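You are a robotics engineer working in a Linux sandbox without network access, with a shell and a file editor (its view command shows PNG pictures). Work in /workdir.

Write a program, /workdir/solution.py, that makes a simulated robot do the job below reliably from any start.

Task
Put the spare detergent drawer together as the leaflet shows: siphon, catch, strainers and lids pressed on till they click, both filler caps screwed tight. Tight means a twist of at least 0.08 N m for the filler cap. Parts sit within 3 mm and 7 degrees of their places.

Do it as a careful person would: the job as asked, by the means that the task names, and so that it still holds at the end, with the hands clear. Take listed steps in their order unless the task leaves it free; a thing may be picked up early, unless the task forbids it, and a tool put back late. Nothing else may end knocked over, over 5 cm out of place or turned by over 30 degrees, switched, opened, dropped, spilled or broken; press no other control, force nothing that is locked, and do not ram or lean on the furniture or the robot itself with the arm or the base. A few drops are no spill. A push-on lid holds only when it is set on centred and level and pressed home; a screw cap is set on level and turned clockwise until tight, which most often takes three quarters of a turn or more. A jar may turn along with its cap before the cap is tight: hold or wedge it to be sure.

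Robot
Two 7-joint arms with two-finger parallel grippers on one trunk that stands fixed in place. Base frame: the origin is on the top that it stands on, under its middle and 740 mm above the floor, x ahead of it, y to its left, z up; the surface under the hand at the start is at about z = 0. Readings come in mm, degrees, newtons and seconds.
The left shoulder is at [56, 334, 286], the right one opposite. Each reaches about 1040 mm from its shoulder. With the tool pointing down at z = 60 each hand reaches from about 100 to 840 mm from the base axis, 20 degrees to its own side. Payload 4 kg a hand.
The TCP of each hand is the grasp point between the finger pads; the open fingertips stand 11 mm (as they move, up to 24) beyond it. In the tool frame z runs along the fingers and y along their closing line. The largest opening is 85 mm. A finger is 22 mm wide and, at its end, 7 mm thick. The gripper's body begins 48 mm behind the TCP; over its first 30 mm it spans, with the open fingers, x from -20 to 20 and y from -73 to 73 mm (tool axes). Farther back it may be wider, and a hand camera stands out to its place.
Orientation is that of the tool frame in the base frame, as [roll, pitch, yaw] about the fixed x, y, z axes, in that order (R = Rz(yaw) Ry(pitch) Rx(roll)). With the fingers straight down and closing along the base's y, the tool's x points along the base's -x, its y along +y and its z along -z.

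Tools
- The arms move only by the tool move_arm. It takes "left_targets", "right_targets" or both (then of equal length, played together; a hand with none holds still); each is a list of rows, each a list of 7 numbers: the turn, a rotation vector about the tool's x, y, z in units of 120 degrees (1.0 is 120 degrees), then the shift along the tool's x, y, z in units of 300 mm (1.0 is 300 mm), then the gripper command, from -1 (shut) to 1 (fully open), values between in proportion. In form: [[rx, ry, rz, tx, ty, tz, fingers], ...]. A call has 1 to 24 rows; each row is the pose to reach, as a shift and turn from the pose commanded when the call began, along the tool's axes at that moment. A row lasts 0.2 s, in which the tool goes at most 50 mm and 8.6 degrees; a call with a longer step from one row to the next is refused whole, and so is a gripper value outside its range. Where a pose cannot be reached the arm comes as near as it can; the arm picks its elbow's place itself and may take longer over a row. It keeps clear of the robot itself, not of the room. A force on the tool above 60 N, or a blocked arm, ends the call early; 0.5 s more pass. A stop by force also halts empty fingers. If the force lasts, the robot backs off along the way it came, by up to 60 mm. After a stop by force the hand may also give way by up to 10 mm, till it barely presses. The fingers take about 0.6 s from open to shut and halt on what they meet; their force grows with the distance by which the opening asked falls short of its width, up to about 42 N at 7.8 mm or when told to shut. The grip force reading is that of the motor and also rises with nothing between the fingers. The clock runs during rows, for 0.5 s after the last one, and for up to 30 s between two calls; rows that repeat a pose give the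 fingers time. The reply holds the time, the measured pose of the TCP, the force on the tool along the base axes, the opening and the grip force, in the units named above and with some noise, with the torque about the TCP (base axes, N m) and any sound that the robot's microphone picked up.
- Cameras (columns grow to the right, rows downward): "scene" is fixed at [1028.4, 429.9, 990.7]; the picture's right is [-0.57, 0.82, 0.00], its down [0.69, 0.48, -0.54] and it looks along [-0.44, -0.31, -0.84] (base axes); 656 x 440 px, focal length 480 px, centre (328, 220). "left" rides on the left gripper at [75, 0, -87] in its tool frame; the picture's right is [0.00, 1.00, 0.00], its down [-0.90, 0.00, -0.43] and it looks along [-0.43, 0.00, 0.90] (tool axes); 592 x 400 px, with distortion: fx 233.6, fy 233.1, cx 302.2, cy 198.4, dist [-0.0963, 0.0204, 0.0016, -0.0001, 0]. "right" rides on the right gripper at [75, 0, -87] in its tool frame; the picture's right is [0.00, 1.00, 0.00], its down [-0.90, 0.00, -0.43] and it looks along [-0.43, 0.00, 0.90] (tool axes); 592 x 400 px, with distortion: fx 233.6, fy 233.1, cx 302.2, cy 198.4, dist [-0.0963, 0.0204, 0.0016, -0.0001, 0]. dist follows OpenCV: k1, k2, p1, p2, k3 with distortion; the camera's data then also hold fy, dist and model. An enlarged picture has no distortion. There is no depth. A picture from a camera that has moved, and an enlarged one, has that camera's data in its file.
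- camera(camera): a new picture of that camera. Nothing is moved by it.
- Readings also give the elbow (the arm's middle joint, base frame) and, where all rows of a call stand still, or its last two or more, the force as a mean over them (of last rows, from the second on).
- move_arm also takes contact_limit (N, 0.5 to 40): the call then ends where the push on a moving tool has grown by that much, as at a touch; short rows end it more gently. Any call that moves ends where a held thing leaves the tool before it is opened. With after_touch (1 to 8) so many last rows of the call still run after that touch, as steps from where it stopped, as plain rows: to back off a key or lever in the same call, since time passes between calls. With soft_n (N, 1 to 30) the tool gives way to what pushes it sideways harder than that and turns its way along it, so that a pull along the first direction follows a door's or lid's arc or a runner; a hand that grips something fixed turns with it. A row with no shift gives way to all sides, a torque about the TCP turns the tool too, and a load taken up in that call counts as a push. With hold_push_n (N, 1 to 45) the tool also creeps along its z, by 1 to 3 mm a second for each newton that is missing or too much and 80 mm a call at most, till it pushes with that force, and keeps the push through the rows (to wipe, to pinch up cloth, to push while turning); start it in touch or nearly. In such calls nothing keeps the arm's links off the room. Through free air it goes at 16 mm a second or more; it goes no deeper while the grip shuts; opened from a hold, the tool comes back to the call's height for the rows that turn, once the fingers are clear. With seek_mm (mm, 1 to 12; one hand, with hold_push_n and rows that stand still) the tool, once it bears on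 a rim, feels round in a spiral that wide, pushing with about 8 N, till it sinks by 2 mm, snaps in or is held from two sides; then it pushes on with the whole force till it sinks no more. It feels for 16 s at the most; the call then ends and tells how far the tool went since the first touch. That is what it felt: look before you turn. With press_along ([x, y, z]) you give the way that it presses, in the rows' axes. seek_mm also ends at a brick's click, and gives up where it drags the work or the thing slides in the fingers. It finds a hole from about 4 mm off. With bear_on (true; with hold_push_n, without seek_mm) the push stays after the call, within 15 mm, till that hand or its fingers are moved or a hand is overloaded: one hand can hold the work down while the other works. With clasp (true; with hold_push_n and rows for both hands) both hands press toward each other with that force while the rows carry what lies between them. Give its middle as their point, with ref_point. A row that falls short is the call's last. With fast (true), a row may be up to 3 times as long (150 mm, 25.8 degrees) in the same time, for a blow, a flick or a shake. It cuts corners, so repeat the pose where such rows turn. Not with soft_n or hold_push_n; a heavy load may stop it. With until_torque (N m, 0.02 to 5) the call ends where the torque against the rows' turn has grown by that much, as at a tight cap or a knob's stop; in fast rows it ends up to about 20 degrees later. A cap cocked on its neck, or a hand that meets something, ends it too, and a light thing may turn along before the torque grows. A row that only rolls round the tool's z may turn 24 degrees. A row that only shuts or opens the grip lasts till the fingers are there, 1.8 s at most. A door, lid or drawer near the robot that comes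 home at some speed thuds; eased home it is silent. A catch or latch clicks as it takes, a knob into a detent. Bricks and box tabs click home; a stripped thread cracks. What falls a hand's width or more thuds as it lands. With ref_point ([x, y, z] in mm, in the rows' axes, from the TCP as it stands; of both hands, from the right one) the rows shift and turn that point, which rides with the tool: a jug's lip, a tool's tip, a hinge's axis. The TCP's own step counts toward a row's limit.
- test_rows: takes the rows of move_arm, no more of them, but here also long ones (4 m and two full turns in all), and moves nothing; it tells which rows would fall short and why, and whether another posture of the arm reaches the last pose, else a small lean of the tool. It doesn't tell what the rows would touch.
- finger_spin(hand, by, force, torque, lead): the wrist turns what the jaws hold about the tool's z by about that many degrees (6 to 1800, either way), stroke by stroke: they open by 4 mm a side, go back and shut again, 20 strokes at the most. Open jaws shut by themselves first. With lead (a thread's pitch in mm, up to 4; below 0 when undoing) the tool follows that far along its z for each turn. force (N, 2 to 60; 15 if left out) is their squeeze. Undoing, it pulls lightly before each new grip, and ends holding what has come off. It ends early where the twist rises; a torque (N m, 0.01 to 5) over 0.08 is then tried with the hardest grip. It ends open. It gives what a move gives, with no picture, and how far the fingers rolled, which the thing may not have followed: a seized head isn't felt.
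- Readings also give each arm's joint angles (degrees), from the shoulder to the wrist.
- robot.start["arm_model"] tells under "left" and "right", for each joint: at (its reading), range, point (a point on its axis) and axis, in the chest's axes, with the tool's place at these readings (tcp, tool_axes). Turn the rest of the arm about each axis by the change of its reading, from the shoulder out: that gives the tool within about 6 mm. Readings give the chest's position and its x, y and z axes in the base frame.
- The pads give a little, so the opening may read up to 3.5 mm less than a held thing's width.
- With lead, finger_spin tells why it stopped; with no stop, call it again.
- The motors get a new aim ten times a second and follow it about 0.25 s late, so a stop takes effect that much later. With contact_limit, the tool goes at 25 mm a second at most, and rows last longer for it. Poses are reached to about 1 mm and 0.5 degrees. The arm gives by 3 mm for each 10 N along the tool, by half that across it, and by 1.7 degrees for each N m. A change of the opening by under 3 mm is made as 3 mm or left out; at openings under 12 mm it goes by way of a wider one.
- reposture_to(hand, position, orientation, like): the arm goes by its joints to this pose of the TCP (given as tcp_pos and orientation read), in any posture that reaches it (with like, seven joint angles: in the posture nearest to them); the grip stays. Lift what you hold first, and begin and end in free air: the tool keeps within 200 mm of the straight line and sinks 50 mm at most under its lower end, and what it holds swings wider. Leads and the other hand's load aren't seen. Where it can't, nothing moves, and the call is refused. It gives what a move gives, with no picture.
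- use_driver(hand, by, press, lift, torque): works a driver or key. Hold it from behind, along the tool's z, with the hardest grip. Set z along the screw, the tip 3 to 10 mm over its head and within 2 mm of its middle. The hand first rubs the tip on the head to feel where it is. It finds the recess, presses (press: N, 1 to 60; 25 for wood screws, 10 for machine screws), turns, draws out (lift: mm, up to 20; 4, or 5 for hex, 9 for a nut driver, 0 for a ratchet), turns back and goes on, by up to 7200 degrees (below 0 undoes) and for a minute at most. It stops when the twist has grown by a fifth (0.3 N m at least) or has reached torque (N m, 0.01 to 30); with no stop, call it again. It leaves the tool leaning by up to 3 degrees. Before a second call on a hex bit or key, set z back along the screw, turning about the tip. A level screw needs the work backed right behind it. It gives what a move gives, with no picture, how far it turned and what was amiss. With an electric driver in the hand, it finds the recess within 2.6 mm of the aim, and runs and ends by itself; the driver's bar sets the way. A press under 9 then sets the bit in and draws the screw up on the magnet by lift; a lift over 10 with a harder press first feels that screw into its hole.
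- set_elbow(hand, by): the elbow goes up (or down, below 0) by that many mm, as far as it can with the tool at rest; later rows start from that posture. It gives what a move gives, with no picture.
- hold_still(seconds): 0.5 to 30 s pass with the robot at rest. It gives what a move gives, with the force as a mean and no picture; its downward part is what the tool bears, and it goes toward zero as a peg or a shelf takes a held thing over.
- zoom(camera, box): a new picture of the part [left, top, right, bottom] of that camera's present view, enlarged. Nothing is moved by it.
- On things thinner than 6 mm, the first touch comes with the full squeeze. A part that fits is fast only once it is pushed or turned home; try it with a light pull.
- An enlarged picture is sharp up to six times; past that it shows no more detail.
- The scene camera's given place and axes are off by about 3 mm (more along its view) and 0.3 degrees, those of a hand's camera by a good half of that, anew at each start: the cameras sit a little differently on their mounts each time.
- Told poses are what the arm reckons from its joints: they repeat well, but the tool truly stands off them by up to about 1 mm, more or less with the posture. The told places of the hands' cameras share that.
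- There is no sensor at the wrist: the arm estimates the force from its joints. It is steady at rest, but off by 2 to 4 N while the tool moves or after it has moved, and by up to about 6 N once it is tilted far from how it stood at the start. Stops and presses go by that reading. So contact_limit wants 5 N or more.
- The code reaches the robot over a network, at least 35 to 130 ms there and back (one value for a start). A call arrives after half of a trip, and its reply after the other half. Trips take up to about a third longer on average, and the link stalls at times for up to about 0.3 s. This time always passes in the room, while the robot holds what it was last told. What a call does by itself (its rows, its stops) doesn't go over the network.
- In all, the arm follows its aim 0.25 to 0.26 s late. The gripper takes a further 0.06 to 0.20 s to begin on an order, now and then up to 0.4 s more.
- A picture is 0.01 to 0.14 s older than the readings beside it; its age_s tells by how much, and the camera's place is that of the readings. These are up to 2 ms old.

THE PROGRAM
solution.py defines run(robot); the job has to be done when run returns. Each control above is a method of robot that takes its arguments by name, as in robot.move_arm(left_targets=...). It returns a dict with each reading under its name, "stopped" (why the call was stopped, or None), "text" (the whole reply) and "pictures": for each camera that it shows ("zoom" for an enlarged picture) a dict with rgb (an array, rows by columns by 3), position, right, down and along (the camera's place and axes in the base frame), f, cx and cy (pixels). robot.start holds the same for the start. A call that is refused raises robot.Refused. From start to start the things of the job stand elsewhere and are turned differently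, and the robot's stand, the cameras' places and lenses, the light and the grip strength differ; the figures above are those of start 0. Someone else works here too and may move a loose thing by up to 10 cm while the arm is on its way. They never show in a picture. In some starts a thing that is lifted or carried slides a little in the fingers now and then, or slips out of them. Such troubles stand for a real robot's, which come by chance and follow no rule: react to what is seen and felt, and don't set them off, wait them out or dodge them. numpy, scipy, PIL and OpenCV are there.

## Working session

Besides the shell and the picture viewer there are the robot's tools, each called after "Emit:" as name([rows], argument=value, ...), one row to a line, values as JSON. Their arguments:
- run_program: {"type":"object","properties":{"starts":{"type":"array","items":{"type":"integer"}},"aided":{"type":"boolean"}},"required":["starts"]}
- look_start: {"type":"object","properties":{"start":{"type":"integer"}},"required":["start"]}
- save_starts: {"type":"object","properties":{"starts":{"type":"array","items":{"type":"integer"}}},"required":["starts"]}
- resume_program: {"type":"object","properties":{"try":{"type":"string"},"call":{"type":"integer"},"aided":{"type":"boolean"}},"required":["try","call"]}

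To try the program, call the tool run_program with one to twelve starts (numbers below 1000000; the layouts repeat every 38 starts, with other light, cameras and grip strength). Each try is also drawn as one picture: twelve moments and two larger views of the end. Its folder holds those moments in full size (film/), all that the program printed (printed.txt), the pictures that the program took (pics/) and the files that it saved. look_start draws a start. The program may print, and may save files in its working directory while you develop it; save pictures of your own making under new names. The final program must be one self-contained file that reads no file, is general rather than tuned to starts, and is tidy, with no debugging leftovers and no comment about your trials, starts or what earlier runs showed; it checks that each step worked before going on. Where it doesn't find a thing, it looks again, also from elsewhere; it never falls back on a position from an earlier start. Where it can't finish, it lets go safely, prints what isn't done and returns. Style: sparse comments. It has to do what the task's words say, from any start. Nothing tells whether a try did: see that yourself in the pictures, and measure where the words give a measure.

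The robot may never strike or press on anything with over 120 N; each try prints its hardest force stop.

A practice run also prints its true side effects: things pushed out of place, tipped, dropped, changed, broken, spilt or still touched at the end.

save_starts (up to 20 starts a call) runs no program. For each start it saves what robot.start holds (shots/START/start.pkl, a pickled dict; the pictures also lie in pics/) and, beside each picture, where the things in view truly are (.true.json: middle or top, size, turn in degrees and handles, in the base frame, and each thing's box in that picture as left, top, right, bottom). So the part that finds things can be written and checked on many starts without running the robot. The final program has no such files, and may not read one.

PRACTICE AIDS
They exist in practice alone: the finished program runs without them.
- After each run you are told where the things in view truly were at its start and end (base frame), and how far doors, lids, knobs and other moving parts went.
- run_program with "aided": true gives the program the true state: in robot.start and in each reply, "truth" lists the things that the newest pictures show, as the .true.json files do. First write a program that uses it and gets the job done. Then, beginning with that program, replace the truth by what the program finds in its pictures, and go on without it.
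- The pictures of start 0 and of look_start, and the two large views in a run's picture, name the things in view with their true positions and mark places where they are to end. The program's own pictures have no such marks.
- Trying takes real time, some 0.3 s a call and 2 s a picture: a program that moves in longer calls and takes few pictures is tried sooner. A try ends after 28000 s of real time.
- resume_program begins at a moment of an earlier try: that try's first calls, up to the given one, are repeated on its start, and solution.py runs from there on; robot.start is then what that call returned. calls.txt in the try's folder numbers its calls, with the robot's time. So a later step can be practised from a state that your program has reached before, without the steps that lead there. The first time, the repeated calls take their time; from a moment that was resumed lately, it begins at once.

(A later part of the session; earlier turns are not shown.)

View /tmp/m.png

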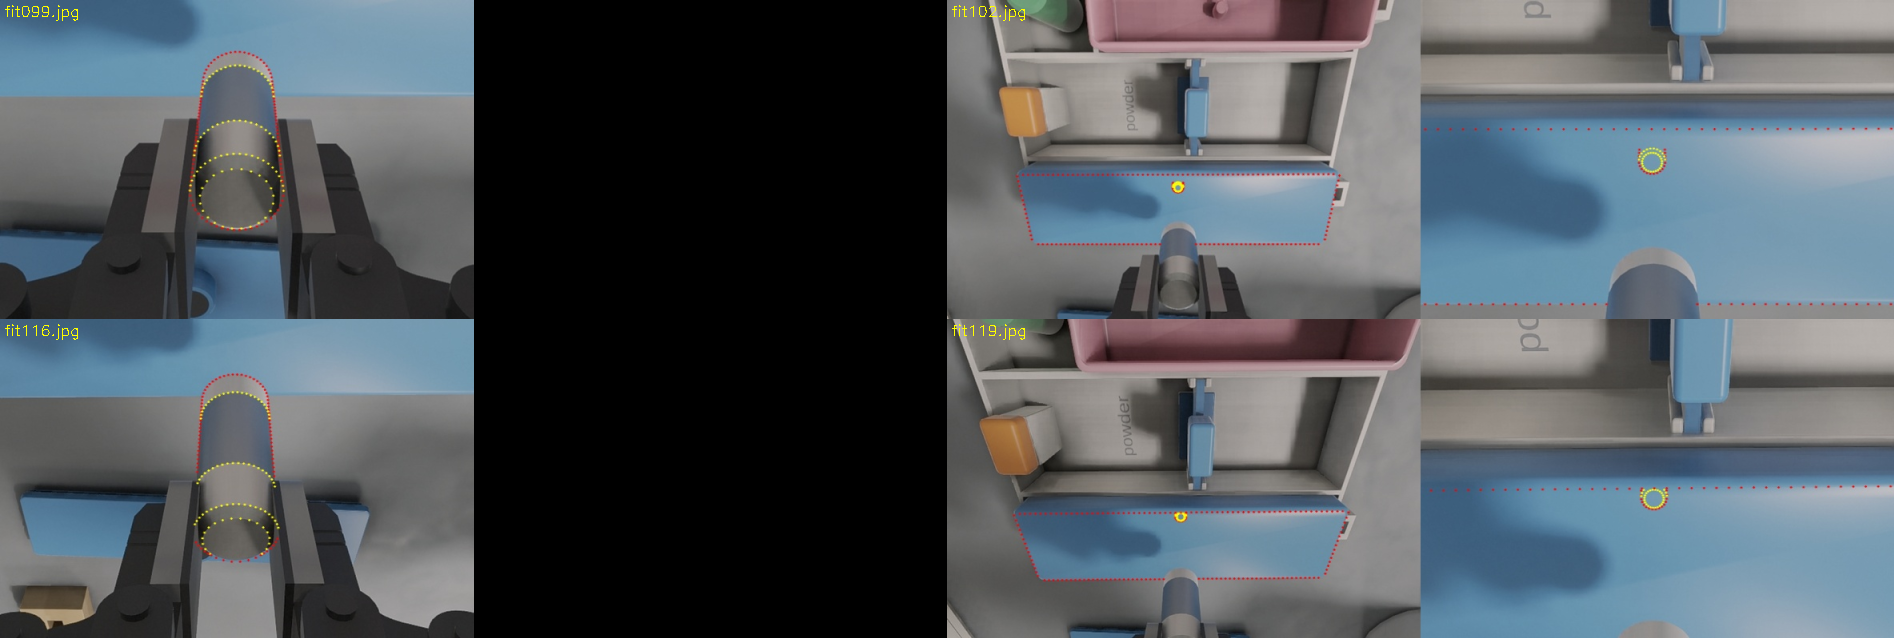

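```bash
cd /workdir && ./lg 036_start148 220 | grep -n "detergent t" | head -20; ./lg 036_start148 220 | awk '/take detergent tank/{f=1} /take softener tank/{f=0} f' | head -40; ./lg 036_start147 220 | grep -n "detergent t" | head -12
```

```text
2: 3.2 scan left release cat:0.72 detergent t:0.54 detergent l:0.62 filler cap :0.43
119: 265.5 #240 take detergent tank cost 4 right
121: 275.5 scan right detergent t:+0.92 d=[-0.4 -2.1 0.1] a=0
124: 284.1 TROUBLE the detergent tank has slipped from the right hand
125: 284.1 #255 recover detergent tank
128: 290.4 scan left detergent t:0.94
129: 290.4 #265 take detergent tank cost 13 right
131: 299.8 scan right detergent t:+0.97 d=[ 0.5 -2.2 0 ] a=0
133: 307.5 fit61 load detergent tank s=0.76 n=0.72 d=[0 0.2 -0.1] r=[-0.2 -0.2 0.1]
134: 307.5 fit62 load detergent tank s=0.81 n=0.72 d=[-0.3 0.1 -1.3] r=[-0.2 0.7 0 ]
135: 307.5 #280 hand_over detergent tank
138: 322.0 fit63 load detergent tank s=0.77 n=0.72 d=[-0.1 0.1 0.1] r=[0.6 -0.1 -1 ]
139: 322.0 fit64 load detergent tank s=0.85 n=0.72 d=[-0.4 1.3 -0.2] r=[0.1 -0.1 -0.5]
140: 333.6 fit65 hand_over detergent tank s=0.78 n=1.00 d=[-0.4 0.9 -0.9] r=[-0.4 0 0.4]
141: 334.8 fit66 hand_over detergent tank s=0.77 n=1.00 d=[0.1 0.1 0.3] r=[-0.1 0 0.2]
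142: 340.4 fit67 load detergent tank s=0.57 n=0.85 d=[0.2 -0.1 0.2] r=[0.6 -0.3 -0.6]
143: 340.4 fit68 load detergent tank s=0.69 n=0.88 d=[-0.2 -1.8 0 ] r=[0.4 0 0.8]
144: 340.4 #295 insert detergent tank
146: 352.1 fit69 load detergent tank s=0.69 n=0.88 d=[1.3 0.1 -0.4] r=[-0.1 -0.3 0 ]
147: 352.1 fit70 load detergent tank s=0.69 n=0.88 d=[-0.1 0 -0.3] r=[-0.2 -0.2 0 ]
 265.5 #240 take detergent tank cost 4 right
 265.5 #240 make_way left
 275.5 scan right detergent t:+0.92 d=[-0.4 -2.1 0.1] a=0
 278.6 fit59 low s=0.88 w=0.88 d=[-0.3 0.3 0.1]
 284.1 #255 move_arm stopped in row 3 (right hand): the held thing left the tool 
 284.1 TROUBLE the detergent tank has slipped from the right hand
 284.1 #255 recover detergent tank
 284.1 #255 search
 284.1 #255 make_way right
 290.4 scan left detergent t:0.94
 290.4 #265 take detergent tank cost 13 right
 290.4 #265 make_way left
 299.8 scan right detergent t:+0.97 d=[ 0.5 -2.2 0 ] a=0
 302.6 fit60 low s=0.96 w=0.75 d=[-0.1 0.1 0 ]
 307.5 fit61 load detergent tank s=0.76 n=0.72 d=[0 0.2 -0.1] r=[-0.2 -0.2 0.1]
 307.5 fit62 load detergent tank s=0.81 n=0.72 d=[-0.3 0.1 -1.3] r=[-0.2 0.7 0 ]
 307.5 #280 hand_over detergent tank
 311.8 REFUSED reposture_to it found no way there; nothing moved
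 311.8 TROUBLE reposture_to was refused: it found no way there; nothing moved
 322.0 fit63 load detergent tank s=0.77 n=0.72 d=[-0.1 0.1 0.1] r=[0.6 -0.1 -1 ]
 322.0 fit64 load detergent tank s=0.85 n=0.72 d=[-0.4 1.3 -0.2] r=[0.1 -0.1 -0.5]
 333.6 fit65 hand_over detergent tank s=0.78 n=1.00 d=[-0.4 0.9 -0.9] r=[-0.4 0 0.4]
 334.8 fit66 hand_over detergent tank s=0.77 n=1.00 d=[0.1 0.1 0.3] r=[-0.1 0 0.2]
 340.4 fit67 load detergent tank s=0.57 n=0.85 d=[0.2 -0.1 0.2] r=[0.6 -0.3 -0.6]
 340.4 fit68 load detergent tank s=0.69 n=0.88 d=[-0.2 -1.8 0 ] r=[0.4 0 0.8]
 340.4 #295 insert detergent tank
 340.4 #295 make_way right
 352.1 fit69 load detergent tank s=0.69 n=0.88 d=[1.3 0.1 -0.4] r=[-0.1 -0.3 0 ]
 352.1 fit70 load detergent tank s=0.69 n=0.88 d=[-0.1 0 -0.3] r=[-0.2 -0.2 0 ]
 352.1 fit71 drawer s=0.87 n=0.31 d=[0 -0.5 -0.4] r=[0 0 0]
 354.5 fit72 load detergent tank s=0.68 n=0.88 d=[1.5 0.1 -0.4] r=[0 -0.4 0 ]
 354.5 fit73 load detergent tank s=0.65 n=0.88 d=[0 0 -0.3] r=[-0.2 -0.2 0 ]
 354.5 fit74 drawer s=0.84 n=0.31 d=[0.3 -0.1 -0.3] r=[0.1 0 -0.1]
 358.3 #308 cont=6 off [-0.2 0.8 40 ] F [ 0 1.8 -0.8] M [-0.19, -0.04, 0.23] o 50.0
 360.8 #310 cont=6 off [ 0.4 -0.8 40.5] F [ 1.8 2.4 -0.8] M [-0.26, 0.3, 0.21] o 50.0
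 363.1 #312 cont=6 off [-0.2 -0.8 40.6] F [ 0.7 0.3 -0.6] M [0.04, 0.12, 0.13] o 50.0
 365.4 #314 cont=6 off [ 0.3 0.9 40.4] F [ 0.2 0.6 -0.6] M [-0.11, 0.1, 0.14] o 50.0
 368.0 #316 cont=6 off [-1.1 0.6 39.9] F [1.9 0.3 0.6] M [0.12, 0.4, 0.1] o 50.0
 370.6 #318 cont=6 off [ 0.6 -0.1 39.9] F [0.5 2.1 0.2] M [-0.13, 0.15, 0.19] o 50.0
 373.2 #320 cont=6 off [-0.1 -1.7 39.9] F [ 2.3 2.6 -1.9] M [-0.23, 0.36, 0.18] o 50.0
2: 2.9 scan left block:0.68 detergent t:0.83 detergent l:0.58 filler cap :0.62 drawer fron:0.75
104: 281.5 #263 take detergent tank cost 3 left
105: 288.6 scan left detergent t:+0.93 d=[-0.1 0.1 0 ] a=0
107: 291.9 TROUBLE the detergent tank is no longer where it was
108: 291.9 #273 recover detergent tank
109: 292.9 #274 take detergent tank cost 4 left
110: 296.1 scan left detergent t:-0.88 d=[84.3 0.5 0 ] a=0
111: 296.1 #280 take detergent tank cost 4 left
112: 300.5 scan left detergent t:+0.92 d=[-0.1 -0.3 0 ] a=0
115: 309.3 TROUBLE the detergent tank has slipped from the left hand
116: 309.3 #294 recover detergent tank
118: 311.4 scan left detergent t:0.97
```

```bash
cd /workdir && cat src/g_search.py src/c_vision.py
```

```text
# ---------------------------------------------------------------- spotting things by their colour

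SIGHT = 750.0  # mm within which a hand's camera is trusted to find a part


def table_grid(step, x=(-160, 1100), y=(-1100, 1100)):
    return np.stack(np.meshgrid(np.arange(*x, step), np.arange(*y, step), 0.0), -1).reshape(-1, 3)


def table_balance(view):
    """The gains that make the table grey 100; it is colder than the pale things on it."""
    spots = table_grid(10, (100, 560), (-450, 450))
    colours = view.colours(view.project(spots[view.sees(spots)])[0], 1.5)
    a, b = chroma(colours)
    plain = np.hypot(a - np.median(a), b - np.median(b)) < 0.2
    low, high = np.percentile((a - b)[plain], (10, 45))
    return 100 / np.median(colours[plain & (a - b >= low) & (a - b <= high)], 0)


def probes(shape, eye, depth, count=28):
    """Pairs of points just inside and just outside a shape's outline."""
    at, _, out, length, rim = shape.edges_from(eye)
    pairs = at[:, None] + out[:, None] * [[-depth], [depth]]
    covered = shape.hides(eye, (2 * pairs - eye).reshape(-1, 3), slack=0).reshape(-1, 2)
    run = np.cumsum(length * (rim & covered[:, 0] & ~covered[:, 1]) + 1e-9)
    return pairs[np.searchsorted(run, (np.arange(count) + 0.5) / count * run[-1])]


def probe_depth(kind):
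    return max(3.0, kind.shape.reach / 14)


@functools.cache
def probe_table(kind, way):
    """The probes of a thing that lies in one of its ways, for all slopes and bearings of the line of sight."""
    rest, shape = kind.rests[way], kind.coloured
    eyes = [[shape.middle + 700 * rest[:3, :3].T @ turn(Z, bearing) @ turn(Y, slope) @ Z
             for bearing in range(10, 370, 20)] for slope in range(7, 75, 15)]
    return apply(rest, [[probes(shape, eye, probe_depth(kind)) for eye in row] for row in eyes]).astype(np.float32)


def sample(image, pixels):
    flat = np.asarray(pixels, np.float32).reshape(-1, 2)
    rows = np.resize(flat, (len(flat) // 1000 + 1, 1000, 2))
    return cv2.remap(image, rows, None, cv2.INTER_LINEAR, borderValue=np.nan).ravel()[:len(flat)].reshape(pixels.shape[:-1])


def clearness(likeness, needed):
    """How evenly the pairs of probes have the colour inside and not outside; hidden probes are NaN."""
    worth = np.clip(3 * (likeness[..., 0] - likeness[..., 1]), 0, 1)
    count = np.isfinite(worth).sum(-1)
    mean, square = (np.nansum(worth ** k, -1) / np.maximum(count, 1) for k in (1, 2))
    return (mean - 0.5 * np.sqrt(np.maximum(square - mean ** 2, 0))) * np.clip(count / needed, 0, 1) ** 1.5


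def uncovered(view, others):
    """The pixels that show the table or things not yet known."""
    pixels = np.stack(np.meshgrid(*(np.arange(1, n, 3) for n in view.size)), -1)
    seen = view.sees(view.on_level(pixels.reshape(-1, 2), 2), others).reshape(pixels.shape[:2])
    seen = cv2.resize(seen.astype(np.uint8), view.size, interpolation=cv2.INTER_NEAREST)
    return cv2.erode(seen, np.ones((3, 3))) > 0


def colour_map(kind, view, mask):
    """How much each pixel has a kind's colour, and the same averaged over the kind's size."""
    size = kind.shape.reach * view.f / view.eye[2]
    likeness = kind.tint(cv2.GaussianBlur(view.rgb, (0, 0), 0.22 * probe_depth(kind)))
    if kind.tint is white:
        levels = np.clip(np.where(mask, likeness, 0) * 100 + 100, 0, 255).astype(np.uint8)
        likeness -= cv2.medianBlur(levels, 2 * min(int(1.5 * size), 100) + 1) / np.float32(100) - 1
    likeness = np.clip(likeness, 0, 1)
    return np.where(mask, likeness, np.nan), cv2.GaussianBlur(np.minimum(likeness, 0.4) * mask, (0, 0), 0.4 * size)


def sightings(kind, views, masks, ways=1, most=8):
    """Poses on the table at which the views show a kind's colour in its outline, the clearest first."""
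    depth, reach = probe_depth(kind), kind.shape.reach
    maps = [colour_map(kind, view, mask) for view, mask in zip(views, masks)]
    spots = table_grid(1.3 * depth)
    spots = spots[np.min([np.linalg.norm(spots - view.eye, axis=1) for view in views], 0) < SIGHT + reach]
    middles = spots + apply(kind.rests[0], kind.shape.middle)
    mass = np.nansum([sample(blobs, view.project(middles)[0]) for view, (_, blobs) in zip(views, maps)], 0)
    spots = spots[np.argsort(-mass)[:np.clip((mass > 0.04).sum(), 1, 5000)]].astype(np.float32)
    found = []
    for way, rest in enumerate(kind.rests[:ways]):
        period = 360 / kind.turns if abs(rest[2, 2]) > 0.99 else 360
        yaws = np.linspace(0, period, 1 if period < 20 else int(period * reach / (80 * depth)), endpoint=False)
        sights = [unit(view.eye - spots - apply(rest, kind.shape.middle)) for view in views]
        scores = []
        for yaw in yaws:
            samples = []
            for view, sight, (likeness, _) in zip(views, sights, maps):
                slope = np.minimum(np.degrees(np.arccos(sight[:, 2])) // 15, 4).astype(int)
                bearing = ((np.degrees(np.arctan2(sight[:, 1], sight[:, 0])) - yaw) // 20 % 18).astype(int)
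                pairs = probe_table(kind, way)[slope, bearing].reshape(len(spots), -1, 3) @ turn(Z, -yaw)
                samples.append(sample(likeness, view.project(pairs + spots[:, None])[0]))
            scores.append(clearness(np.concatenate(samples, 1).reshape(len(spots), -1, 2), 10 + 10 * len(views)))
        scores = np.array(scores)
        for _ in range(most):
            k, i = np.unravel_index(scores.argmax(), scores.shape)
            if scores[k, i] < 0.2:
                break
            found.append((scores[k, i], pose(turn(Z, yaws[k]), spots[i]) @ rest))
            alike = np.abs((yaws - yaws[k] + period / 2) % period - period / 2) < 45
            close = np.linalg.norm(spots - spots[i], axis=1) < reach
            scores[close & (alike[:, None] | (scores < 0.6 * scores[k, i]))] = 0
    return [T for _, T in sorted(found, key=lambda pair: -pair[0])[:most]]


def stands_out(kind, T, views, others):
    """How clearly the views show a kind's colour within its outline at a pose."""
    samples = []
    for view in views:
        pairs = apply(T, probes(kind.coloured, apply(inverse(T), view.eye), 0.7 * probe_depth(kind), 40))
        pixels = view.project(pairs)[0]
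        seen = view.sees(pairs[:, 0], others) & view.sees(view.on_level(pixels[:, 1], pairs[:, 1, 2].min() - 1), others)
        samples.append(np.where(seen[:, None], kind.tint(view.colours(pixels, 1.5)), np.nan))
    return clearness(np.concatenate(samples), 10 + 12 * len(views))


# ---------------------------------------------------------------- pictures and edge fitting

class View:
    """An undistorted picture with its camera's pose."""

    def __init__(self, picture, mount=np.eye(4), blockers=(), balance=(1, 1, 1)):
        axes = np.array([picture['right'], picture['down'], picture['along']], float).T
        self.told = pose(Rotation.from_matrix(axes).as_matrix(), picture['position'])
        self.T = self.told @ mount
        self.f, self.centre = picture['f'], np.array([picture['cx'], picture['cy']]) - 0.5
        self.rgb = np.asarray(picture['rgb'], np.float32) * np.float32(balance)
        self.size = np.array(self.rgb.shape[1::-1])
        self.blockers = list(blockers)
        self.blurs = {}

    @property
    def eye(self):
        return self.T[:3, 3]

    def project(self, points):
        q = (points - self.eye) @ self.T[:3, :3]
        depth = np.maximum(q[..., 2], 1e-3)
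        return self.centre + self.f * q[..., :2] / depth[..., None], depth

    def rays(self, pixels):
        q = (np.asarray(pixels, float) - self.centre) / self.f
        return unit(np.concatenate([q, np.ones(q.shape[:-1] + (1,))], -1) @ self.T[:3, :3].T)

    def on_level(self, pixels, z):
        rays = self.rays(pixels)
        return self.eye + rays * ((z - self.eye[2]) / np.minimum(rays[..., 2], -1e-3))[..., None]

    def inside(self, pixels, border=2):
        return ((pixels > border) & (pixels < self.size - 1 - border)).all(-1)

    def sees(self, points, others=()):
        seen = self.inside(self.project(points)[0])
        for shape, T in self.blockers + list(others):
            back = inverse(T)
            eye, local = apply(back, self.eye), apply(back, points)
            ray = local - eye
            t = np.clip(ray @ (shape.middle - eye) / (ray * ray).sum(1), 0, 1)
            near = seen & (np.linalg.norm(eye + t[:, None] * ray - shape.middle, axis=1) < shape.reach)
            if near.any():
                seen[near] = ~shape.hides(eye, local[near])
        return seen

    def colours(self, pixels, blur=0.8):
        blur = round(blur * 2) / 2 or 0.5
        if blur not in self.blurs:
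            self.blurs[blur] = cv2.GaussianBlur(self.rgb, (0, 0), blur)
        flat = np.asarray(pixels, np.float32).reshape(len(pixels), -1, 2)
        found = cv2.remap(self.blurs[blur], flat, None, cv2.INTER_LINEAR, borderMode=cv2.BORDER_REPLICATE)
        return found.reshape(np.shape(pixels)[:-1] + (3,))


def edge_peaks(view, pixels, normals, reach, tint, outline):
    """Along each normal: the offsets (px) and strengths of the four clearest edges."""
    step = max(0.75, reach / 24)
    count = int(np.ceil(reach / step)) + 4
    offsets = np.arange(-count, count + 1) * step
    lines = pixels[:, None] + normals[:, None] * offsets[:, None]
    aside = normals[:, None, ::-1] * (1, -1) * max(1.5, step)
    profile = sum(view.colours(lines + k * aside, max(1.0, 0.6 * step)) for k in (-1, 0, 1)) / 3
    inner, outer = profile[:, :-4], profile[:, 4:]
    change = gaussian_filter1d(profile, 0.8, axis=1, order=1)[:, 2:-2] * 4
    grey = change.mean(-1)
    slope = np.sqrt(grey ** 2 + 3 * ((change - grey[..., None]) ** 2).sum(-1))
    contrast = slope / ((inner + outer).mean(-1) / 2 + 25)
    left, mid, right = slope[:, :-2], slope[:, 1:-1], slope[:, 2:]
    where = offsets[3:-3] + step * np.clip(0.5 * (left - right) / np.minimum(left - 2 * mid + right, -1e-6), -1, 1)
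    contrast = contrast[:, 1:-1]
    strength = ((mid > left) & (mid >= right)) * contrast ** 2 / (contrast ** 2 + 0.045 ** 2)
    strength *= np.clip(contrast / (0.3 * contrast.max(1, keepdims=True) + 1e-6), 0.3, 1)
    if tint is not None:
        fall = np.clip(0.5 + (tint(inner) - tint(outer))[:, 1:-1] * 3, 0, 1)
        strength *= np.where(outline[:, None], 0.3 + 0.7 * fall, 0.65)
    best = np.argsort(-strength, axis=1)[:, :4]
    return np.take_along_axis(where, best, 1), np.take_along_axis(strength, best, 1)


class Edges:
    """A shape's visible edge points in some views, with the picture edges found near them (mm)."""

    def __init__(self, shape, T, views, reach, tint=None, others=(), most=260):
        parts, self.whole = [], 0.0
        about = apply(T, shape.middle)
        for index, view in enumerate(views):
            at, along, out, length, rim = shape.edges_from(apply(inverse(T), view.eye))
            at, along, out = apply(T, at), along @ T[:3, :3].T, out @ T[:3, :3].T
            keep = np.flatnonzero(view.sees(at, others) & (at[:, 2] > -3))
            self.whole += length.sum()
            if len(keep) < 4:
                continue
            thin = max(1.0, len(keep) / most)
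            keep = keep[(np.arange(int(len(keep) / thin)) * thin).astype(int)]
            at, along, out, length, rim = at[keep], along[keep], out[keep], length[keep] * thin, rim[keep]
            pixels, depth = view.project(at)
            normal = unit(view.project(at + 0.1 * along)[0] - pixels)[:, ::-1] * (1, -1)
            moved = (view.project(at + 0.1 * out)[0] - pixels) * 10
            scale = (normal * moved).sum(1)
            normal, scale = normal * np.sign(scale)[:, None], np.abs(scale)
            pixel = 1 / np.median(scale)
            offsets, strength = edge_peaks(view, pixels, normal, max(4.0, reach / pixel), tint, rim)
            parts.append((at, out, length, offsets / scale[:, None], strength,
                          np.full(len(at), pixel), np.full(len(at), index)))
        self.count = sum(len(p[0]) for p in parts)
        if self.count:
            self.at, self.out, self.length, self.offsets, self.strength, self.pixel, self.view = (
                np.concatenate(c) for c in zip(*parts))
            self.gain = np.c_[self.out, np.cross(self.at - about, self.out)]
            self.weight = self.length / self.length.sum()

    def support(self, moves, width):
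        """How well each row of moves (mm along the normals) puts the points on picture edges."""
        miss = (self.offsets.astype(np.float32) - moves[..., None].astype(np.float32)) / width[:, None].astype(np.float32)
        return (self.strength.astype(np.float32) / (1 + miss * miss) ** 2).max(-1) @ self.weight

    def matches(self, moves, width):
        miss = self.offsets - moves[:, None]
        worth = self.strength / (1 + (miss / width[:, None]) ** 2) ** 2
        best = worth.argmax(1)[:, None]
        return np.take_along_axis(miss, best, 1)[:, 0], np.take_along_axis(worth, best, 1)[:, 0]


class Fit:
    """A pose, how well the edges in sight support it, and what share of the edges is in sight."""

    def __init__(self, T, score=0.0, seen=0.0):
        self.T, self.score, self.seen, self.worth = T, score, seen, 0.0


def spread(shift=(0, 0, 0), swing=(0, 0, 0), axes=np.eye(3)):
    """Standard deviations (mm, degrees) along and about some axes, as columns of twists."""
    columns = np.zeros((6, 6))
    columns[:3, :3] = axes * np.broadcast_to(shift, 3)
    columns[3:, 3:] = axes * np.radians(np.broadcast_to(swing, 3))
    return columns[:, np.abs(columns).sum(0) > 0]


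def fit(shape, start, views, prior, tint=None, others=(), wobble=0.0):
    """Move a shape from its start pose, within the prior, until its edges lie on those of the views.

    Each view may stand off its reckoned place by about wobble mm.
    """
    about = apply(start, shape.middle)
    size = prior.shape[1]
    lever = np.r_[1, 1, 1, [0.8 * shape.reach] * 3]
    reach = 2.5 * np.sqrt(((prior * lever[:, None]) ** 2).sum(1)).max() + 2 * wobble
    x = np.zeros(size + (3 * len(views) if wobble else 0))
    random = np.random.default_rng(1)
    fine = 0
    for stage in range(8):
        edges = Edges(shape, twisted(start, prior @ x[:size], about), views, reach, tint, others)
        if edges.count < 8:
            return Fit(start)
        gain = edges.gain @ prior
        floor = np.maximum(1.3 * edges.pixel, 0.3)
        if reach > 4 * np.median(floor) + 2 * wobble:
            mean, cloud = np.zeros(size), random.normal(size=(150 * size, size))
            cloud *= min(1.3, 0.5 * reach / (np.abs(gain).sum(1).mean() / 2 + 1e-6))
            for shrink in (4, 6, 9):
                tries = np.vstack([np.zeros(size), mean, mean + cloud])
                worth = edges.support(tries @ gain.T, np.maximum(floor + wobble, reach / shrink))
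                worth -= 0.002 * ((tries + x[:size]) ** 2).sum(1)
                elite = tries[np.argsort(-worth)[:4 * size]]
                mean = elite[0]
                cloud = random.normal(size=(100 * size, len(elite))) @ (elite - elite.mean(0)) / np.sqrt(len(elite))
        else:
            mean = np.zeros(size)
        if wobble:
            mine = edges.view[:, None] == np.arange(len(views))
            gain = np.c_[gain, (mine[:, :, None] * edges.out[:, None] * wobble).reshape(edges.count, -1)]
        step = np.r_[mean, x[size:]]
        base = np.r_[x[:size], np.zeros(len(x) - size)]
        noise = np.maximum(0.6 * edges.pixel, 0.1)
        for shrink in (4, 5, 6, 8, 10, 12):
            miss, worth = edges.matches(gain @ step, np.maximum(floor, reach / shrink))
            weight = worth * edges.weight * 16 * np.sqrt(len(views)) / noise ** 2
            information = (gain.T * weight) @ gain + np.eye(len(x))
            step += np.linalg.solve(information, gain.T @ (weight * miss) - base - step)
        x = base + step
        least = 4 * np.median(floor) + 2 * wobble
        fine += reach <= least
        if fine == 2:
            break
        reach = max(reach / 2.5, 0.99 * least)
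    score = edges.matches(gain @ step, 1.5 * floor)[1] @ edges.weight
    return Fit(twisted(start, prior @ x[:size], about), score, edges.length.sum() / edges.whole)
```

```bash
cd /workdir && ./lg 036_start147 220 | sed -n 104,135p; python3 mont.py /tmp/m.png 3 0.8 runs/036_start148/fit059.jpg runs/036_start148/fit060.jpg runs/036_start148/fit061.jpg runs/036_start148/fit065.jpg runs/036_start148/fit067.jpg runs/036_start148/fit069.jpg
```

```text
 281.5 #263 take detergent tank cost 3 left
 288.6 scan left detergent t:+0.93 d=[-0.1 0.1 0 ] a=0
 291.9 fit44 low s=0.40 w=0.08 d=[ 5.1 -3.1 0 ]
 291.9 TROUBLE the detergent tank is no longer where it was
 291.9 #273 recover detergent tank
 292.9 #274 take detergent tank cost 4 left
 296.1 scan left detergent t:-0.88 d=[84.3 0.5 0 ] a=0
 296.1 #280 take detergent tank cost 4 left
 300.5 scan left detergent t:+0.92 d=[-0.1 -0.3 0 ] a=0
 303.8 fit45 low s=0.89 w=0.89 d=[ 0.1 0.2 0 ]
 309.3 #294 move_arm stopped in row 3 (left hand): the held thing left the tool 
 309.3 TROUBLE the detergent tank has slipped from the left hand
 309.3 #294 recover detergent tank
 309.3 #294 search
 311.4 scan left detergent t:0.97
 311.4 #303 take detergent tank cost 28 right
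 311.4 #303 make_way left
 322.2 scan right detergent t:+0.95 d=[-1 -1.6 0.1] a=0
 325.7 fit46 low s=0.90 w=0.90 d=[ 0.4 0 0 ]
 330.7 fit47 load detergent tank s=0.81 n=0.81 d=[-1.8 -0.3 -0.1] r=[0 0.4 0.1]
 330.7 fit48 load detergent tank s=0.84 n=0.81 d=[-0.5 -0.1 -0.5] r=[0.2 0.3 0.1]
 330.7 #320 hand_over detergent tank
 341.7 fit49 load detergent tank s=0.74 n=0.79 d=[-0.2 0.1 -0.4] r=[-0.6 0.1 0.3]
 341.7 fit50 load detergent tank s=0.82 n=0.82 d=[-0.2 1.3 -0.8] r=[0.4 -0.1 0.3]
 353.0 fit51 hand_over detergent tank s=0.84 n=1.00 d=[1.2 0.5 -0.3] r=[0 -0.3 -0.2]
 354.2 fit52 hand_over detergent tank s=0.83 n=0.82 d=[-0.6 -0.3 -0.1] r=[0.4 0.1 -0.1]
 359.8 fit53 load detergent tank s=0.69 n=0.73 d=[-0.1 -0.2 0.6] r=[-0.8 0.1 0.7]
 359.8 fit54 load detergent tank s=0.75 n=0.74 d=[-0.2 -1.2 0.3] r=[0 0 1]
 359.8 #333 insert detergent tank
 359.8 #333 make_way right
 369.6 fit55 load detergent tank s=0.74 n=0.73 d=[-0.6 0.2 -0.2] r=[-0.4 0.9 0.2]
 369.6 fit56 load detergent tank s=0.81 n=0.74 d=[-0.1 0.2 -1.9] r=[-0.9 -0.3 0 ]
```

View /tmp/m.png

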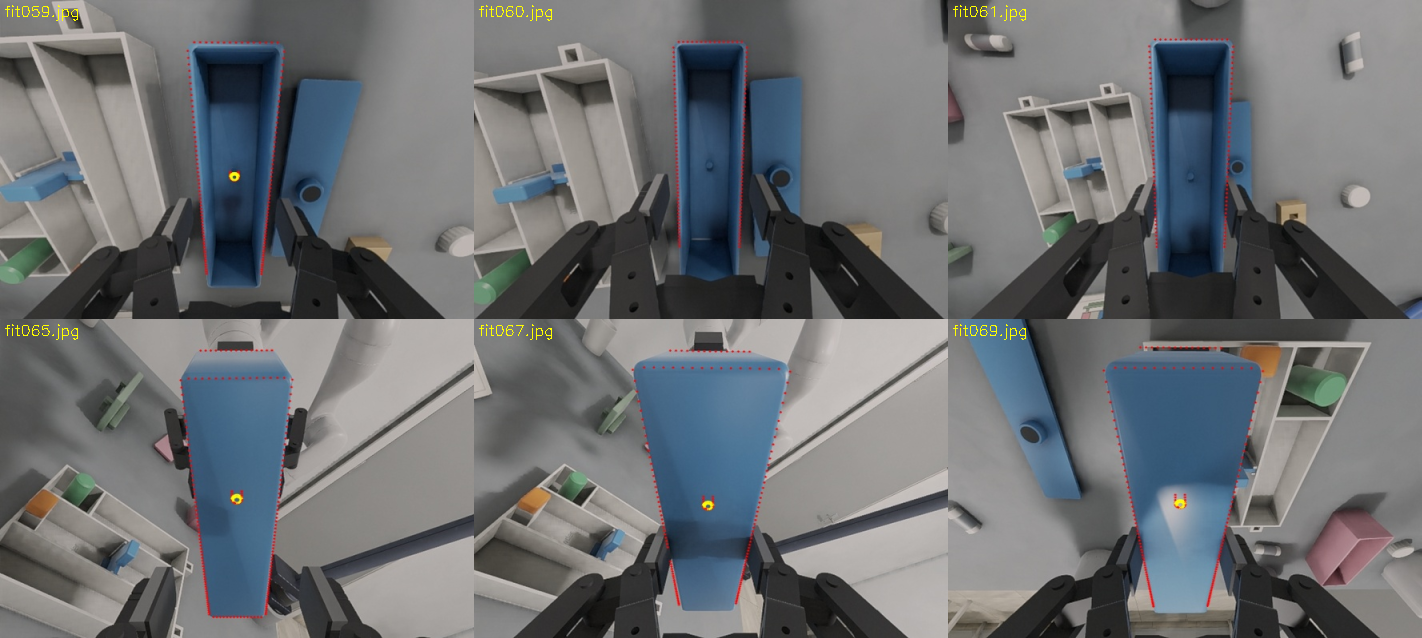

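```bash
cd /workdir && for r in runs/02[5-9]* runs/03*; do if [ -f $r/log.txt ]; then grep -H -B1 -A0 "has slipped" $r/log.txt | grep -v "^--" | sed 's/  */ /g; s/runs.//; s/.log.txt//' | cut -c1-150; fi; done; cat src/a_geometry.py
```

```text
036_start115- 291.2 #265 move_arm stopped in row 3 (right hand): the held thing left the tool 
036_start115: 291.2 TROUBLE the detergent tank has slipped from the right hand
036_start118- 338.5 #328 reposture_to stopped (right hand): the held thing left the tool {'heard': 'thud'}
036_start118: 338.5 TROUBLE the strainer of the detergent tank has slipped from the right hand
036_start125- 516.7 #461 reposture_to stopped (left hand): the held thing left the tool 
036_start125: 516.7 TROUBLE the filler cap of the detergent lid has slipped from the left hand
036_start147- 309.3 #294 move_arm stopped in row 3 (left hand): the held thing left the tool 
036_start147: 309.3 TROUBLE the detergent tank has slipped from the left hand
036_start147- 466.9 #427 reposture_to stopped (right hand): the held thing left the tool {'heard': 'thud'}
036_start147: 466.9 TROUBLE the strainer of the detergent tank has slipped from the right hand
036_start148- 284.1 #255 move_arm stopped in row 3 (right hand): the held thing left the tool 
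036_start148: 284.1 TROUBLE the detergent tank has slipped from the right hand
import contextlib
import functools
import itertools
import types

import cv2
import numpy as np
from scipy.ndimage import gaussian_filter1d
from scipy.sparse.csgraph import dijkstra
from scipy.spatial import ConvexHull, Delaunay
from scipy.spatial.transform import Rotation

X, Y, Z = np.eye(3)
CORNERS = np.array(list(itertools.product((-1.0, 1.0), repeat=3)))
PLAY = 4.0  # mm by which each finger opens off a part


# ---------------------------------------------------------------- poses

def unit(v):
    return v / (np.linalg.norm(v, axis=-1, keepdims=True) + 1e-12)


def turn(axis, degrees):
    return Rotation.from_rotvec(np.radians(degrees) * np.asarray(axis, float)).as_matrix()


def pose(R=None, p=(0, 0, 0)):
    T = np.eye(4)
    T[:3, :3] = np.eye(3) if R is None else R
    T[:3, 3] = p
    return T


def inverse(T):
    out = np.zeros_like(T)
    out[..., :3, :3] = np.swapaxes(T[..., :3, :3], -1, -2)
    out[..., :3, 3] = -np.einsum('...ji,...j->...i', T[..., :3, :3], T[..., :3, 3])
    out[..., 3, 3] = 1
    return out


def apply(T, points):
    return np.asarray(points, float) @ T[:3, :3].T + T[:3, 3]


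def shifted(T, by):
    out = T.copy()
    out[..., :3, 3] += by
    return out


def twisted(T, twist, about):
    """T shifted by twist[:3] and turned by the rotation vector twist[3:] about a point."""
    R = Rotation.from_rotvec(twist[3:]).as_matrix()
    return pose(R @ T[:3, :3], R @ (T[:3, 3] - about) + about + twist[:3])


def angle_between(A, B):
    trace = np.einsum('...ij,...ij->...', A[..., :3, :3], B[..., :3, :3])
    return np.degrees(np.arccos(np.clip((trace - 1) / 2, -1, 1)))


def aligned(a, b):
    """The smallest rotation that takes direction a to direction b."""
    axis = np.cross(a, b)
    if np.linalg.norm(axis) < 1e-9:
        axis = np.cross(a, X if abs(a[0]) < 0.9 else Y)
    return turn(unit(axis), np.degrees(np.arccos(np.clip(a @ b, -1, 1))))


# ---------------------------------------------------------------- shapes

class Boxes:
    """Oriented boxes, each swollen by a margin; the poses may carry one leading batch axis."""

    def __init__(self, poses, half, margin=0.0):
        self.poses, self.half = np.array(poses, float), np.array(half, float)
        self.margin = np.broadcast_to(margin, len(self.half))

    def at(self, T, margin=0.0):
        return Boxes(T[..., None, :, :] @ self.poses, self.half, self.margin + margin)

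    def __add__(self, other):
        return Boxes(np.concatenate([self.poses, other.poses], -3), np.r_[self.half, other.half],
                     np.r_[self.margin, other.margin])

    def flat(self):
        count = self.poses.size // (16 * len(self.half))
        return Boxes(self.poses.reshape(-1, 4, 4), np.tile(self.half, (count, 1)), np.tile(self.margin, count))

    def beyond(self, normals):
        """How far each member of the batch reaches along each normal."""
        poses = self.poses.reshape(-1, len(self.half), 4, 4)
        reach = (np.abs(normals @ poses[..., :3, :3]) * self.half[:, None]).sum(-1)
        return (poses[..., :3, 3] @ normals.T + reach + self.margin[:, None]).max(1)

    def gap(self, fixed, enough=20.0):
        """The least gap to some fixed boxes for each member of the batch, by separating axes."""
        poses = self.poses.reshape(-1, len(self.half), 4, 4)
        least = np.full(len(poses), enough)
        bulk = np.linalg.norm(self.half, axis=1) + self.margin + enough
        for back, half, margin in zip(inverse(fixed.poses), fixed.half, fixed.margin):
            t = poses[..., :3, 3] @ back[:3, :3].T + back[:3, 3]
            n, a = np.nonzero((np.maximum(np.abs(t) - half, 0) ** 2).sum(-1) < (bulk + margin) ** 2)
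            if not len(n):
                continue
            t, mine = t[n, a], self.half[a]
            edges = np.swapaxes(back[:3, :3] @ poses[n, a, :3, :3], 1, 2)
            nearest = t - (np.clip((edges @ t[..., None])[..., 0], -mine, mine)[:, None] @ edges)[:, 0]
            axes = np.concatenate([np.broadcast_to(np.eye(3), edges.shape), edges,
                                   unit(np.stack([t - np.clip(t, -half, half), nearest], 1) + 1e-6)]
                                  + [unit(np.cross(edges, axis) + 1e-6) for axis in np.eye(3)], 1)
            apart = np.abs(axes @ t[..., None]) - np.abs(axes @ np.swapaxes(edges, 1, 2)) @ mine[..., None]
            apart = apart[..., 0] - np.abs(axes) @ half
            np.minimum.at(least, n, apart.max(1) - self.margin[a] - margin)
        return least


def balls(centres, radius):
    poses = np.tile(np.eye(4), np.shape(centres)[:-1] + (1, 1))
    poses[..., :3, 3] = centres
    return Boxes(poses, np.zeros((poses.shape[-3], 3)), radius)


class Solid:
    """A convex piece, its edges rounded by the given radius."""

    def __init__(self, points, radius=0.0, axes=np.eye(3)):
        self.points, self.radius = np.asarray(points, float), radius
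        hull = ConvexHull(self.points)
        _, first, face = np.unique(np.round(hull.equations, 4) + 0.0, axis=0,
                                   return_index=True, return_inverse=True)
        face = face.ravel()
        self.planes = hull.equations[first].copy()
        self.planes[:, 3] -= radius
        self.edges = []
        for i, corners in enumerate(hull.simplices):
            for k, j in enumerate(hull.neighbors[i]):
                if face[i] < face[j]:
                    a, b = self.points[np.delete(corners, k)]
                    self.edges.append((a, b, self.planes[face[i], :3], self.planes[face[j], :3]))
        along = self.points @ axes
        self.box = pose(axes, axes @ (along.min(0) + along.max(0)) / 2), np.ptp(along, axis=0) / 2 + radius

    def distance(self, points):
        return (points @ self.planes[:, :3].T + self.planes[:, 3]).max(-1)


def block(x, y, z, radius=0.0):
    spans = [(-s / 2, s / 2) if np.isscalar(s) else sorted(s) for s in (x, y, z)]
    return Solid(list(itertools.product(*[(a + radius, b - radius) for a, b in spans])), radius)


def circle(diameter, z, at=(0, 0), sides=24):
    a = np.arange(sides) * 2 * np.pi / sides
    return np.c_[at[0] + diameter / 2 * np.cos(a), at[1] + diameter / 2 * np.sin(a), np.full(sides, float(z))]


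def oblong(x, y, z, at=(0, 0)):
    return np.array([[at[0] + u * x / 2, at[1] + v * y / 2, z] for u, v in ((1, 1), (-1, 1), (-1, -1), (1, -1))])


def lathe(profile, at=(0, 0)):
    return Solid(np.vstack([circle(d, z, at) for d, z in profile]))


class Shape:
    """Convex solids plus lines drawn on them, with points sampled along all edges."""

    def __init__(self, solids, marks=(), step=3.0):
        self.solids, self.marks = solids, marks
        self.planes = np.vstack([s.planes for s in solids])
        self.first_plane = np.cumsum([0] + [len(s.planes) for s in solids[:-1]])
        self.corners = np.vstack([s.points for s in solids])
        self.low = np.min([s.points.min(0) - s.radius for s in solids], 0)
        self.high = np.max([s.points.max(0) + s.radius for s in solids], 0)
        self.middle = (self.low + self.high) / 2
        self.reach = np.linalg.norm(self.high - self.low) / 2
        self.boxes = Boxes(*zip(*(s.box for s in solids)))
        rows = []

        def sample(a, b, n1, n2, radius, crease, owner):
            length = np.linalg.norm(b - a)
            count = max(1, int(round(length / step)))
            for t in (np.arange(count) + 0.5) / count:
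                rows.append(np.r_[a + t * (b - a), (b - a) / length, n1, n2, radius, crease, length / count, owner])

        for index, solid in enumerate(solids):
            for a, b, n1, n2 in solid.edges:
                sample(a, b, n1, n2, solid.radius, n1 @ n2 < 0.9 and solid.radius < 1.1, index)
        rows = np.array(rows)
        open_edge = np.ones(len(rows), bool)
        for n, other in ((rows[:, 6:9], rows[:, 9:12]), (rows[:, 9:12], rows[:, 6:9])):
            inward = -unit(other - n * (other * n).sum(1, keepdims=True))
            probe = rows[:, :3] + n * (rows[:, 12:13] + 0.1) + 0.2 * inward
            open_edge &= np.min([s.distance(probe) for s in solids], 0) > 0
        rows = list(rows[open_edge])
        for loop, normal in marks:
            for a, b in zip(loop, np.roll(loop, -1, 0)):
                n = unit((a + b) / 2 - loop.mean(0)) if normal is None else np.asarray(normal, float)
                sample(a, b, n, n, 0.0, True, -1)
        rows = np.array(rows)
        self.at, self.along, self.n1, self.n2 = rows[:, :3], rows[:, 3:6], rows[:, 6:9], rows[:, 9:12]
        self.radius, self.crease, self.length = rows[:, 12], rows[:, 13] > 0, rows[:, 14]
        self.foreign = rows[:, 15:16] != np.arange(len(solids))

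    @classmethod
    def joined(cls, pieces):
        """One shape made of several, each with its offset."""
        return cls([Solid(solid.points + at, solid.radius) for shape, at in pieces for solid in shape.solids],
                   [(loop + at, normal) for shape, at in pieces for loop, normal in shape.marks])

    def hides(self, eye, points, counted=True, slack=0.3):
        """Which points (shape frame) lie behind the shape as seen from eye."""
        near = self.planes[:, :3] @ eye + self.planes[:, 3] + slack
        far = points @ self.planes[:, :3].T + self.planes[:, 3] + slack
        cut = near / np.where(np.abs(near - far) < 1e-9, 1e-9, near - far)
        enter = np.where(near > 0, np.where(far < 0, cut, 2.0), 0.0)
        leave = np.where((near <= 0) & (far > 0), cut, 1.0)
        crossed = np.maximum.reduceat(enter, self.first_plane, 1) < np.minimum.reduceat(leave, self.first_plane, 1)
        return (crossed & counted).any(1)

    def edges_from(self, eye):
        """The edge points seen from eye: place, direction, outward normal, length, on the outline or not."""
        ray = unit(eye - self.at)
        f1, f2 = (self.n1 * ray).sum(1) > 0, (self.n2 * ray).sum(1) > 0
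        rim = f1 != f2
        across = np.cross(self.along, ray)
        keep = (rim | (self.crease & f1 & f2)) & (np.linalg.norm(across, axis=1) > 0.2)
        out = unit(across) * np.where((across * (self.n1 + self.n2)).sum(1) < 0, -1, 1)[:, None]
        at = self.at + np.where(rim[:, None], out, unit(self.n1 + self.n2)) * self.radius[:, None]
        keep[keep] = ~self.hides(eye, at[keep], self.foreign[keep])
        length = self.length * np.linalg.norm(across, axis=1)
        return at[keep], self.along[keep], out[keep], length[keep], rim[keep]
```

```bash
cd /workdir && for s in 118:328 125:461 147:427; do r=036_start${s%:*}; n=${s#*:}; echo == $r; sed -n "$((n-7)),$((n+1))p" runs/$r/calls.txt | tr '\n' ';'; echo; ./lg $r 170 | grep -B5 -A9 "#$n repost"; done; grep -l "slipped\|left the tool" runs/*/log.txt runs/*/printed.txt 2>/dev/null
```

```text
== 036_start118
321 328.4 s zoom;322 329.3 s move_arm;323 330.9 s move_arm;324 331.9 s move_arm;325 333.3 s move_arm;326 333.4 s zoom;327 336.5 s reposture_to;328 338.5 s reposture_to;329 340.4 s reposture_to;
 328.3 fit67 low s=0.59 w=0.32 d=[-0.4 0.2 0.2]
 333.3 fit68 load strainer s=0.48 n=1.00 d=[1 -0.5 0 ] r=[-0.3 -0.3 0.5]
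 333.3 fit69 load strainer s=0.48 n=1.00 d=[0.9 -0.3 -0.2] r=[-0.2 -0.2 0.6]
 333.3 fit70 load strainer s=0.48 n=1.00 d=[0.9 -0.5 -0.1] r=[-0.3 -0.3 0.6]
 333.3 #326 hand_over strainer of the detergent tank
 338.5 #328 reposture_to stopped (right hand): the held thing left the tool {'heard': 'thud'}
 338.5 TROUBLE the strainer of the detergent tank has slipped from the right hand
 338.5 #328 recover strainer of the detergent tank
 338.5 #328 search
 340.4 scan right strainer of:0.54
 340.4 #336 take strainer of the detergent tank cost 17 right
 347.7 scan right strainer of:+0.49 d=[-0.1 -0.2 0 ] a=0
 351.9 fit71 low s=0.62 w=0.37 d=[-0.3 0.2 0.1]
 357.0 fit72 load strainer s=0.51 n=0.81 d=[0.6 0 0 ] r=[-0.4 -0.3 0.3]
 357.0 fit73 load strainer s=0.52 n=0.81 d=[0.6 0 -0.1] r=[-0.3 -0.3 0.5]
== 036_start125
454 506.0 s zoom;455 506.9 s move_arm;456 508.4 s move_arm;457 510.1 s move_arm;458 511.5 s move_arm;459 511.5 s zoom;460 514.8 s reposture_to;461 516.7 s reposture_to;462 520.2 s reposture_to;
 505.9 fit135 low s=0.58 w=0.45 d=[ 0.6 -0.3 0 ]
 511.5 fit136 load filler cap of s=0.55 n=1.00 d=[0.6 -0.9 -0.1] r=[-0.5 -0.2 0 ]
 511.5 fit137 load filler cap of s=0.60 n=1.00 d=[0.3 -0.4 -1 ] r=[0.1 0 0.1]
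 511.5 #459 insert filler cap of the detergent lid
 511.5 #459 make_way right
 516.7 #461 reposture_to stopped (left hand): the held thing left the tool 
 516.7 TROUBLE the filler cap of the detergent lid has slipped from the left hand
 516.7 #461 recover filler cap of the detergent lid
 516.7 #461 search
 520.2 scan right filler cap :0.54
 520.2 #466 take filler cap of the detergent lid cost 5 left
 520.2 #466 make_way right
 527.5 scan left filler cap :+0.56 d=[-1.4 3.1 0.1] a=0
 530.1 fit138 low s=0.56 w=0.42 d=[ 0.1 -0.4 0 ]
 535.4 fit139 load filler cap of s=0.63 n=0.97 d=[1 -1.2 -0.1] r=[-0.3 -0.1 0 ]
== 036_start147
420 458.7 s move_arm;421 458.8 s zoom;422 459.6 s move_arm;423 461.2 s move_arm;424 462.3 s move_arm;425 463.6 s move_arm;426 463.7 s zoom;427 466.9 s reposture_to;428 470.7 s reposture_to;
 454.7 scan right strainer of:+0.49 d=[-0.5 -1.4 0.1] a=0
 458.7 fit74 low s=0.65 w=0.37 d=[-0.2 0 0.1]
 463.6 fit75 load strainer s=0.60 n=0.83 d=[-0.6 0.9 -0.1] r=[0.3 0.1 0.3]
 463.6 fit76 load strainer s=0.61 n=0.83 d=[-0.5 0.7 -0.4] r=[0.3 0.1 0.5]
 463.6 #426 hand_over strainer of the detergent tank
 466.9 #427 reposture_to stopped (right hand): the held thing left the tool {'heard': 'thud'}
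 466.9 TROUBLE the strainer of the detergent tank has slipped from the right hand
 466.9 #427 recover strainer of the detergent tank
 466.9 #427 search
 466.9 #427 make_way right
 474.1 scan left strainer of:0.33
 478.2 scan left strainer of:+0.36 d=[-0.1 -0.2 0 ] a=0
 478.2 #446 take strainer of the detergent tank cost 15 right
 478.2 #446 make_way left
 493.7 scan right strainer of:+0.41 d=[-0.7 -2.2 0 ] a=0
runs/028_start80/log.txt
runs/028_start85/log.txt
runs/028_start91/log.txt
runs/033_start80/log.txt
runs/036_start115/log.txt
runs/036_start118/log.txt
runs/036_start125/log.txt
runs/036_start147/log.txt
runs/036_start148/log.txt
```

```bash
cd /workdir && ./lg 036_start142 170 | awk '/filler cap of the softener/{f=1} f' | head -24; ./tr 036_start142 | tail -8
```

```text
1224.1 TROUBLE the filler cap of the softener lid does not get to its place
1224.1 #1002 withdraw
1224.1 cpu 166.75817764
1157.4 #942 slide_drawer
1170.7 #954 slide_drawer
1183.8 #966 slide_drawer
1197.5 #978 slide_drawer
1210.7 #990 slide_drawer
1224.1 !! filler cap softener lid does not get to its place
1224.1 #1002 withdraw
1224.1 cpu 166.75817764
```

```bash
cd /workdir && ./tr 036_start142 | awk '{print}' | head -90 | cut -c1-110; grep -h -B3 "left the tool" runs/028_start{80,85,91}/log.txt | sed 's/  */ /g' | cut -c1-130
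```

```text
 0.0 #0 survey
 3.6 #56 search
 3.6 #56 make_way left
 45.0 #72 make_way right
 59.1 #89 make_way left
 71.8 #95 take powder flap cost 7 left
 87.2 #107 insert powder flap
 87.2 #107 make_way right
 117.8 #128 take release catch cost 16 left
 132.4 #141 hand_over release catch
 151.7 #153 insert release catch
 176.9 #174 take siphon cap cost 15 right
 192.4 #186 hand_over siphon cap
 192.4 #186 make_way left
 213.0 #200 insert siphon cap
 213.0 #200 make_way right
 241.1 #221 take detergent tank cost 4 left
 258.4 #237 insert detergent tank
 273.0 #254 take softener tank cost 6 right
 286.2 #268 insert softener tank
 286.2 #268 make_way left
 306.8 #287 take strainer detergent tank cost 24 left
 337.9 #304 hand_over strainer detergent tank
 363.6 #318 insert strainer detergent tank
 363.6 #318 make_way left
 389.8 #339 take strainer softener tank cost 15 right
 406.8 #355 hand_over strainer softener tank
 429.2 #368 insert strainer softener tank
 429.2 #368 make_way right
 463.8 #393 take detergent lid cost 8 left
 481.1 #409 insert detergent lid
 502.2 #428 take softener lid cost 11 right
 519.8 #443 insert softener lid
 519.8 #443 make_way left
 540.2 #462 take filler cap detergent lid cost 7 left
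 559.1 #475 insert filler cap detergent lid
 559.1 #475 make_way right
 643.4 #498 finger_spin twist at wrist rose to torque asked for {'fingers rolled': 143.0, 'strokes': 3}
 669.5 #511 finger_spin twist at wrist rose to torque asked for {'fingers rolled': 1.0, 'strokes': 2}
 679.5 #522 slide_drawer
 697.0 #534 slide_drawer
 711.5 #546 slide_drawer
 724.6 #558 slide_drawer
 738.4 #570 slide_drawer
 751.9 #582 slide_drawer
 765.2 #594 slide_drawer
 778.7 #606 slide_drawer
 791.9 #618 slide_drawer
 805.3 #630 slide_drawer
 818.5 #642 slide_drawer
 831.8 #654 slide_drawer
 844.6 #666 slide_drawer
 857.5 #678 slide_drawer
 870.7 #690 slide_drawer
 883.9 #702 slide_drawer
 897.0 #714 slide_drawer
 910.5 #726 slide_drawer
 923.6 #738 slide_drawer
 937.1 #750 slide_drawer
 950.1 #762 slide_drawer
 963.0 #774 slide_drawer
 977.0 #786 slide_drawer
 990.0 #798 slide_drawer
1004.1 #810 slide_drawer
1018.6 #822 slide_drawer
1032.2 #834 slide_drawer
1046.2 #846 slide_drawer
1060.1 #858 slide_drawer
1073.4 #870 slide_drawer
1086.8 #882 slide_drawer
1101.4 #894 slide_drawer
1115.0 #906 slide_drawer
1128.8 #918 slide_drawer
1142.6 #930 slide_drawer
1157.4 #942 slide_drawer
1170.7 #954 slide_drawer
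1183.8 #966 slide_drawer
1197.5 #978 slide_drawer
1210.7 #990 slide_drawer
1224.1 !! filler cap softener lid does not get to its place
1224.1 #1002 withdraw
1224.1 cpu 166.75817764
 311.4 fit88 check_load strainer of th s=0.45 n=209 d=[0. 0.2 -0.1] r=[-0.2 -0.2 0.4]
 311.4 fit89 check_load strainer of th s=0.45 n=209 d=[-0. 0.2 -0.1] r=[-0.1 -0.2 0.4]
 311.4 #299 hand_over strainer of the detergent tank
 316.9 #301 reposture_to stopped (right hand): the held thing left the tool {'heard': 'thud'}
 316.9 TROUBLE the right hand did not arrive: stopped (right hand): the held thing left the tool; the commanded pose is now the me
--
 69.7 fit22 check_load powder flap s=0.72 n=217 d=[-0.2 1.2 -0. ] r=[-0.5 -0.2 -0. ]
 69.7 fit23 check_load powder flap s=0.75 n=224 d=[0.3 0.1 -1.9] r=[0.7 0.4 0.1]
 69.7 #75 insert powder flap
 72.0 #76 reposture_to stopped (right hand): the held thing left the tool {'heard': 'thud'}
 72.0 TROUBLE the right hand did not arrive: stopped (right hand): the held thing left the tool; the commanded pose is now the mea
--
 288.5 fit89 check_load strainer of th s=0.54 n=179 d=[-0.5 -0.3 0.6] r=[-0.1 -0.3 -0.7]
 288.5 #288 hand_over strainer of the detergent tank
 288.5 #288 make_way right
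 298.1 #291 reposture_to stopped (left hand): the held thing left the tool {'heard': 'thud'}
 298.1 TROUBLE the left hand did not arrive: stopped (left hand): the held thing left the tool; the commanded pose is now the meas
```

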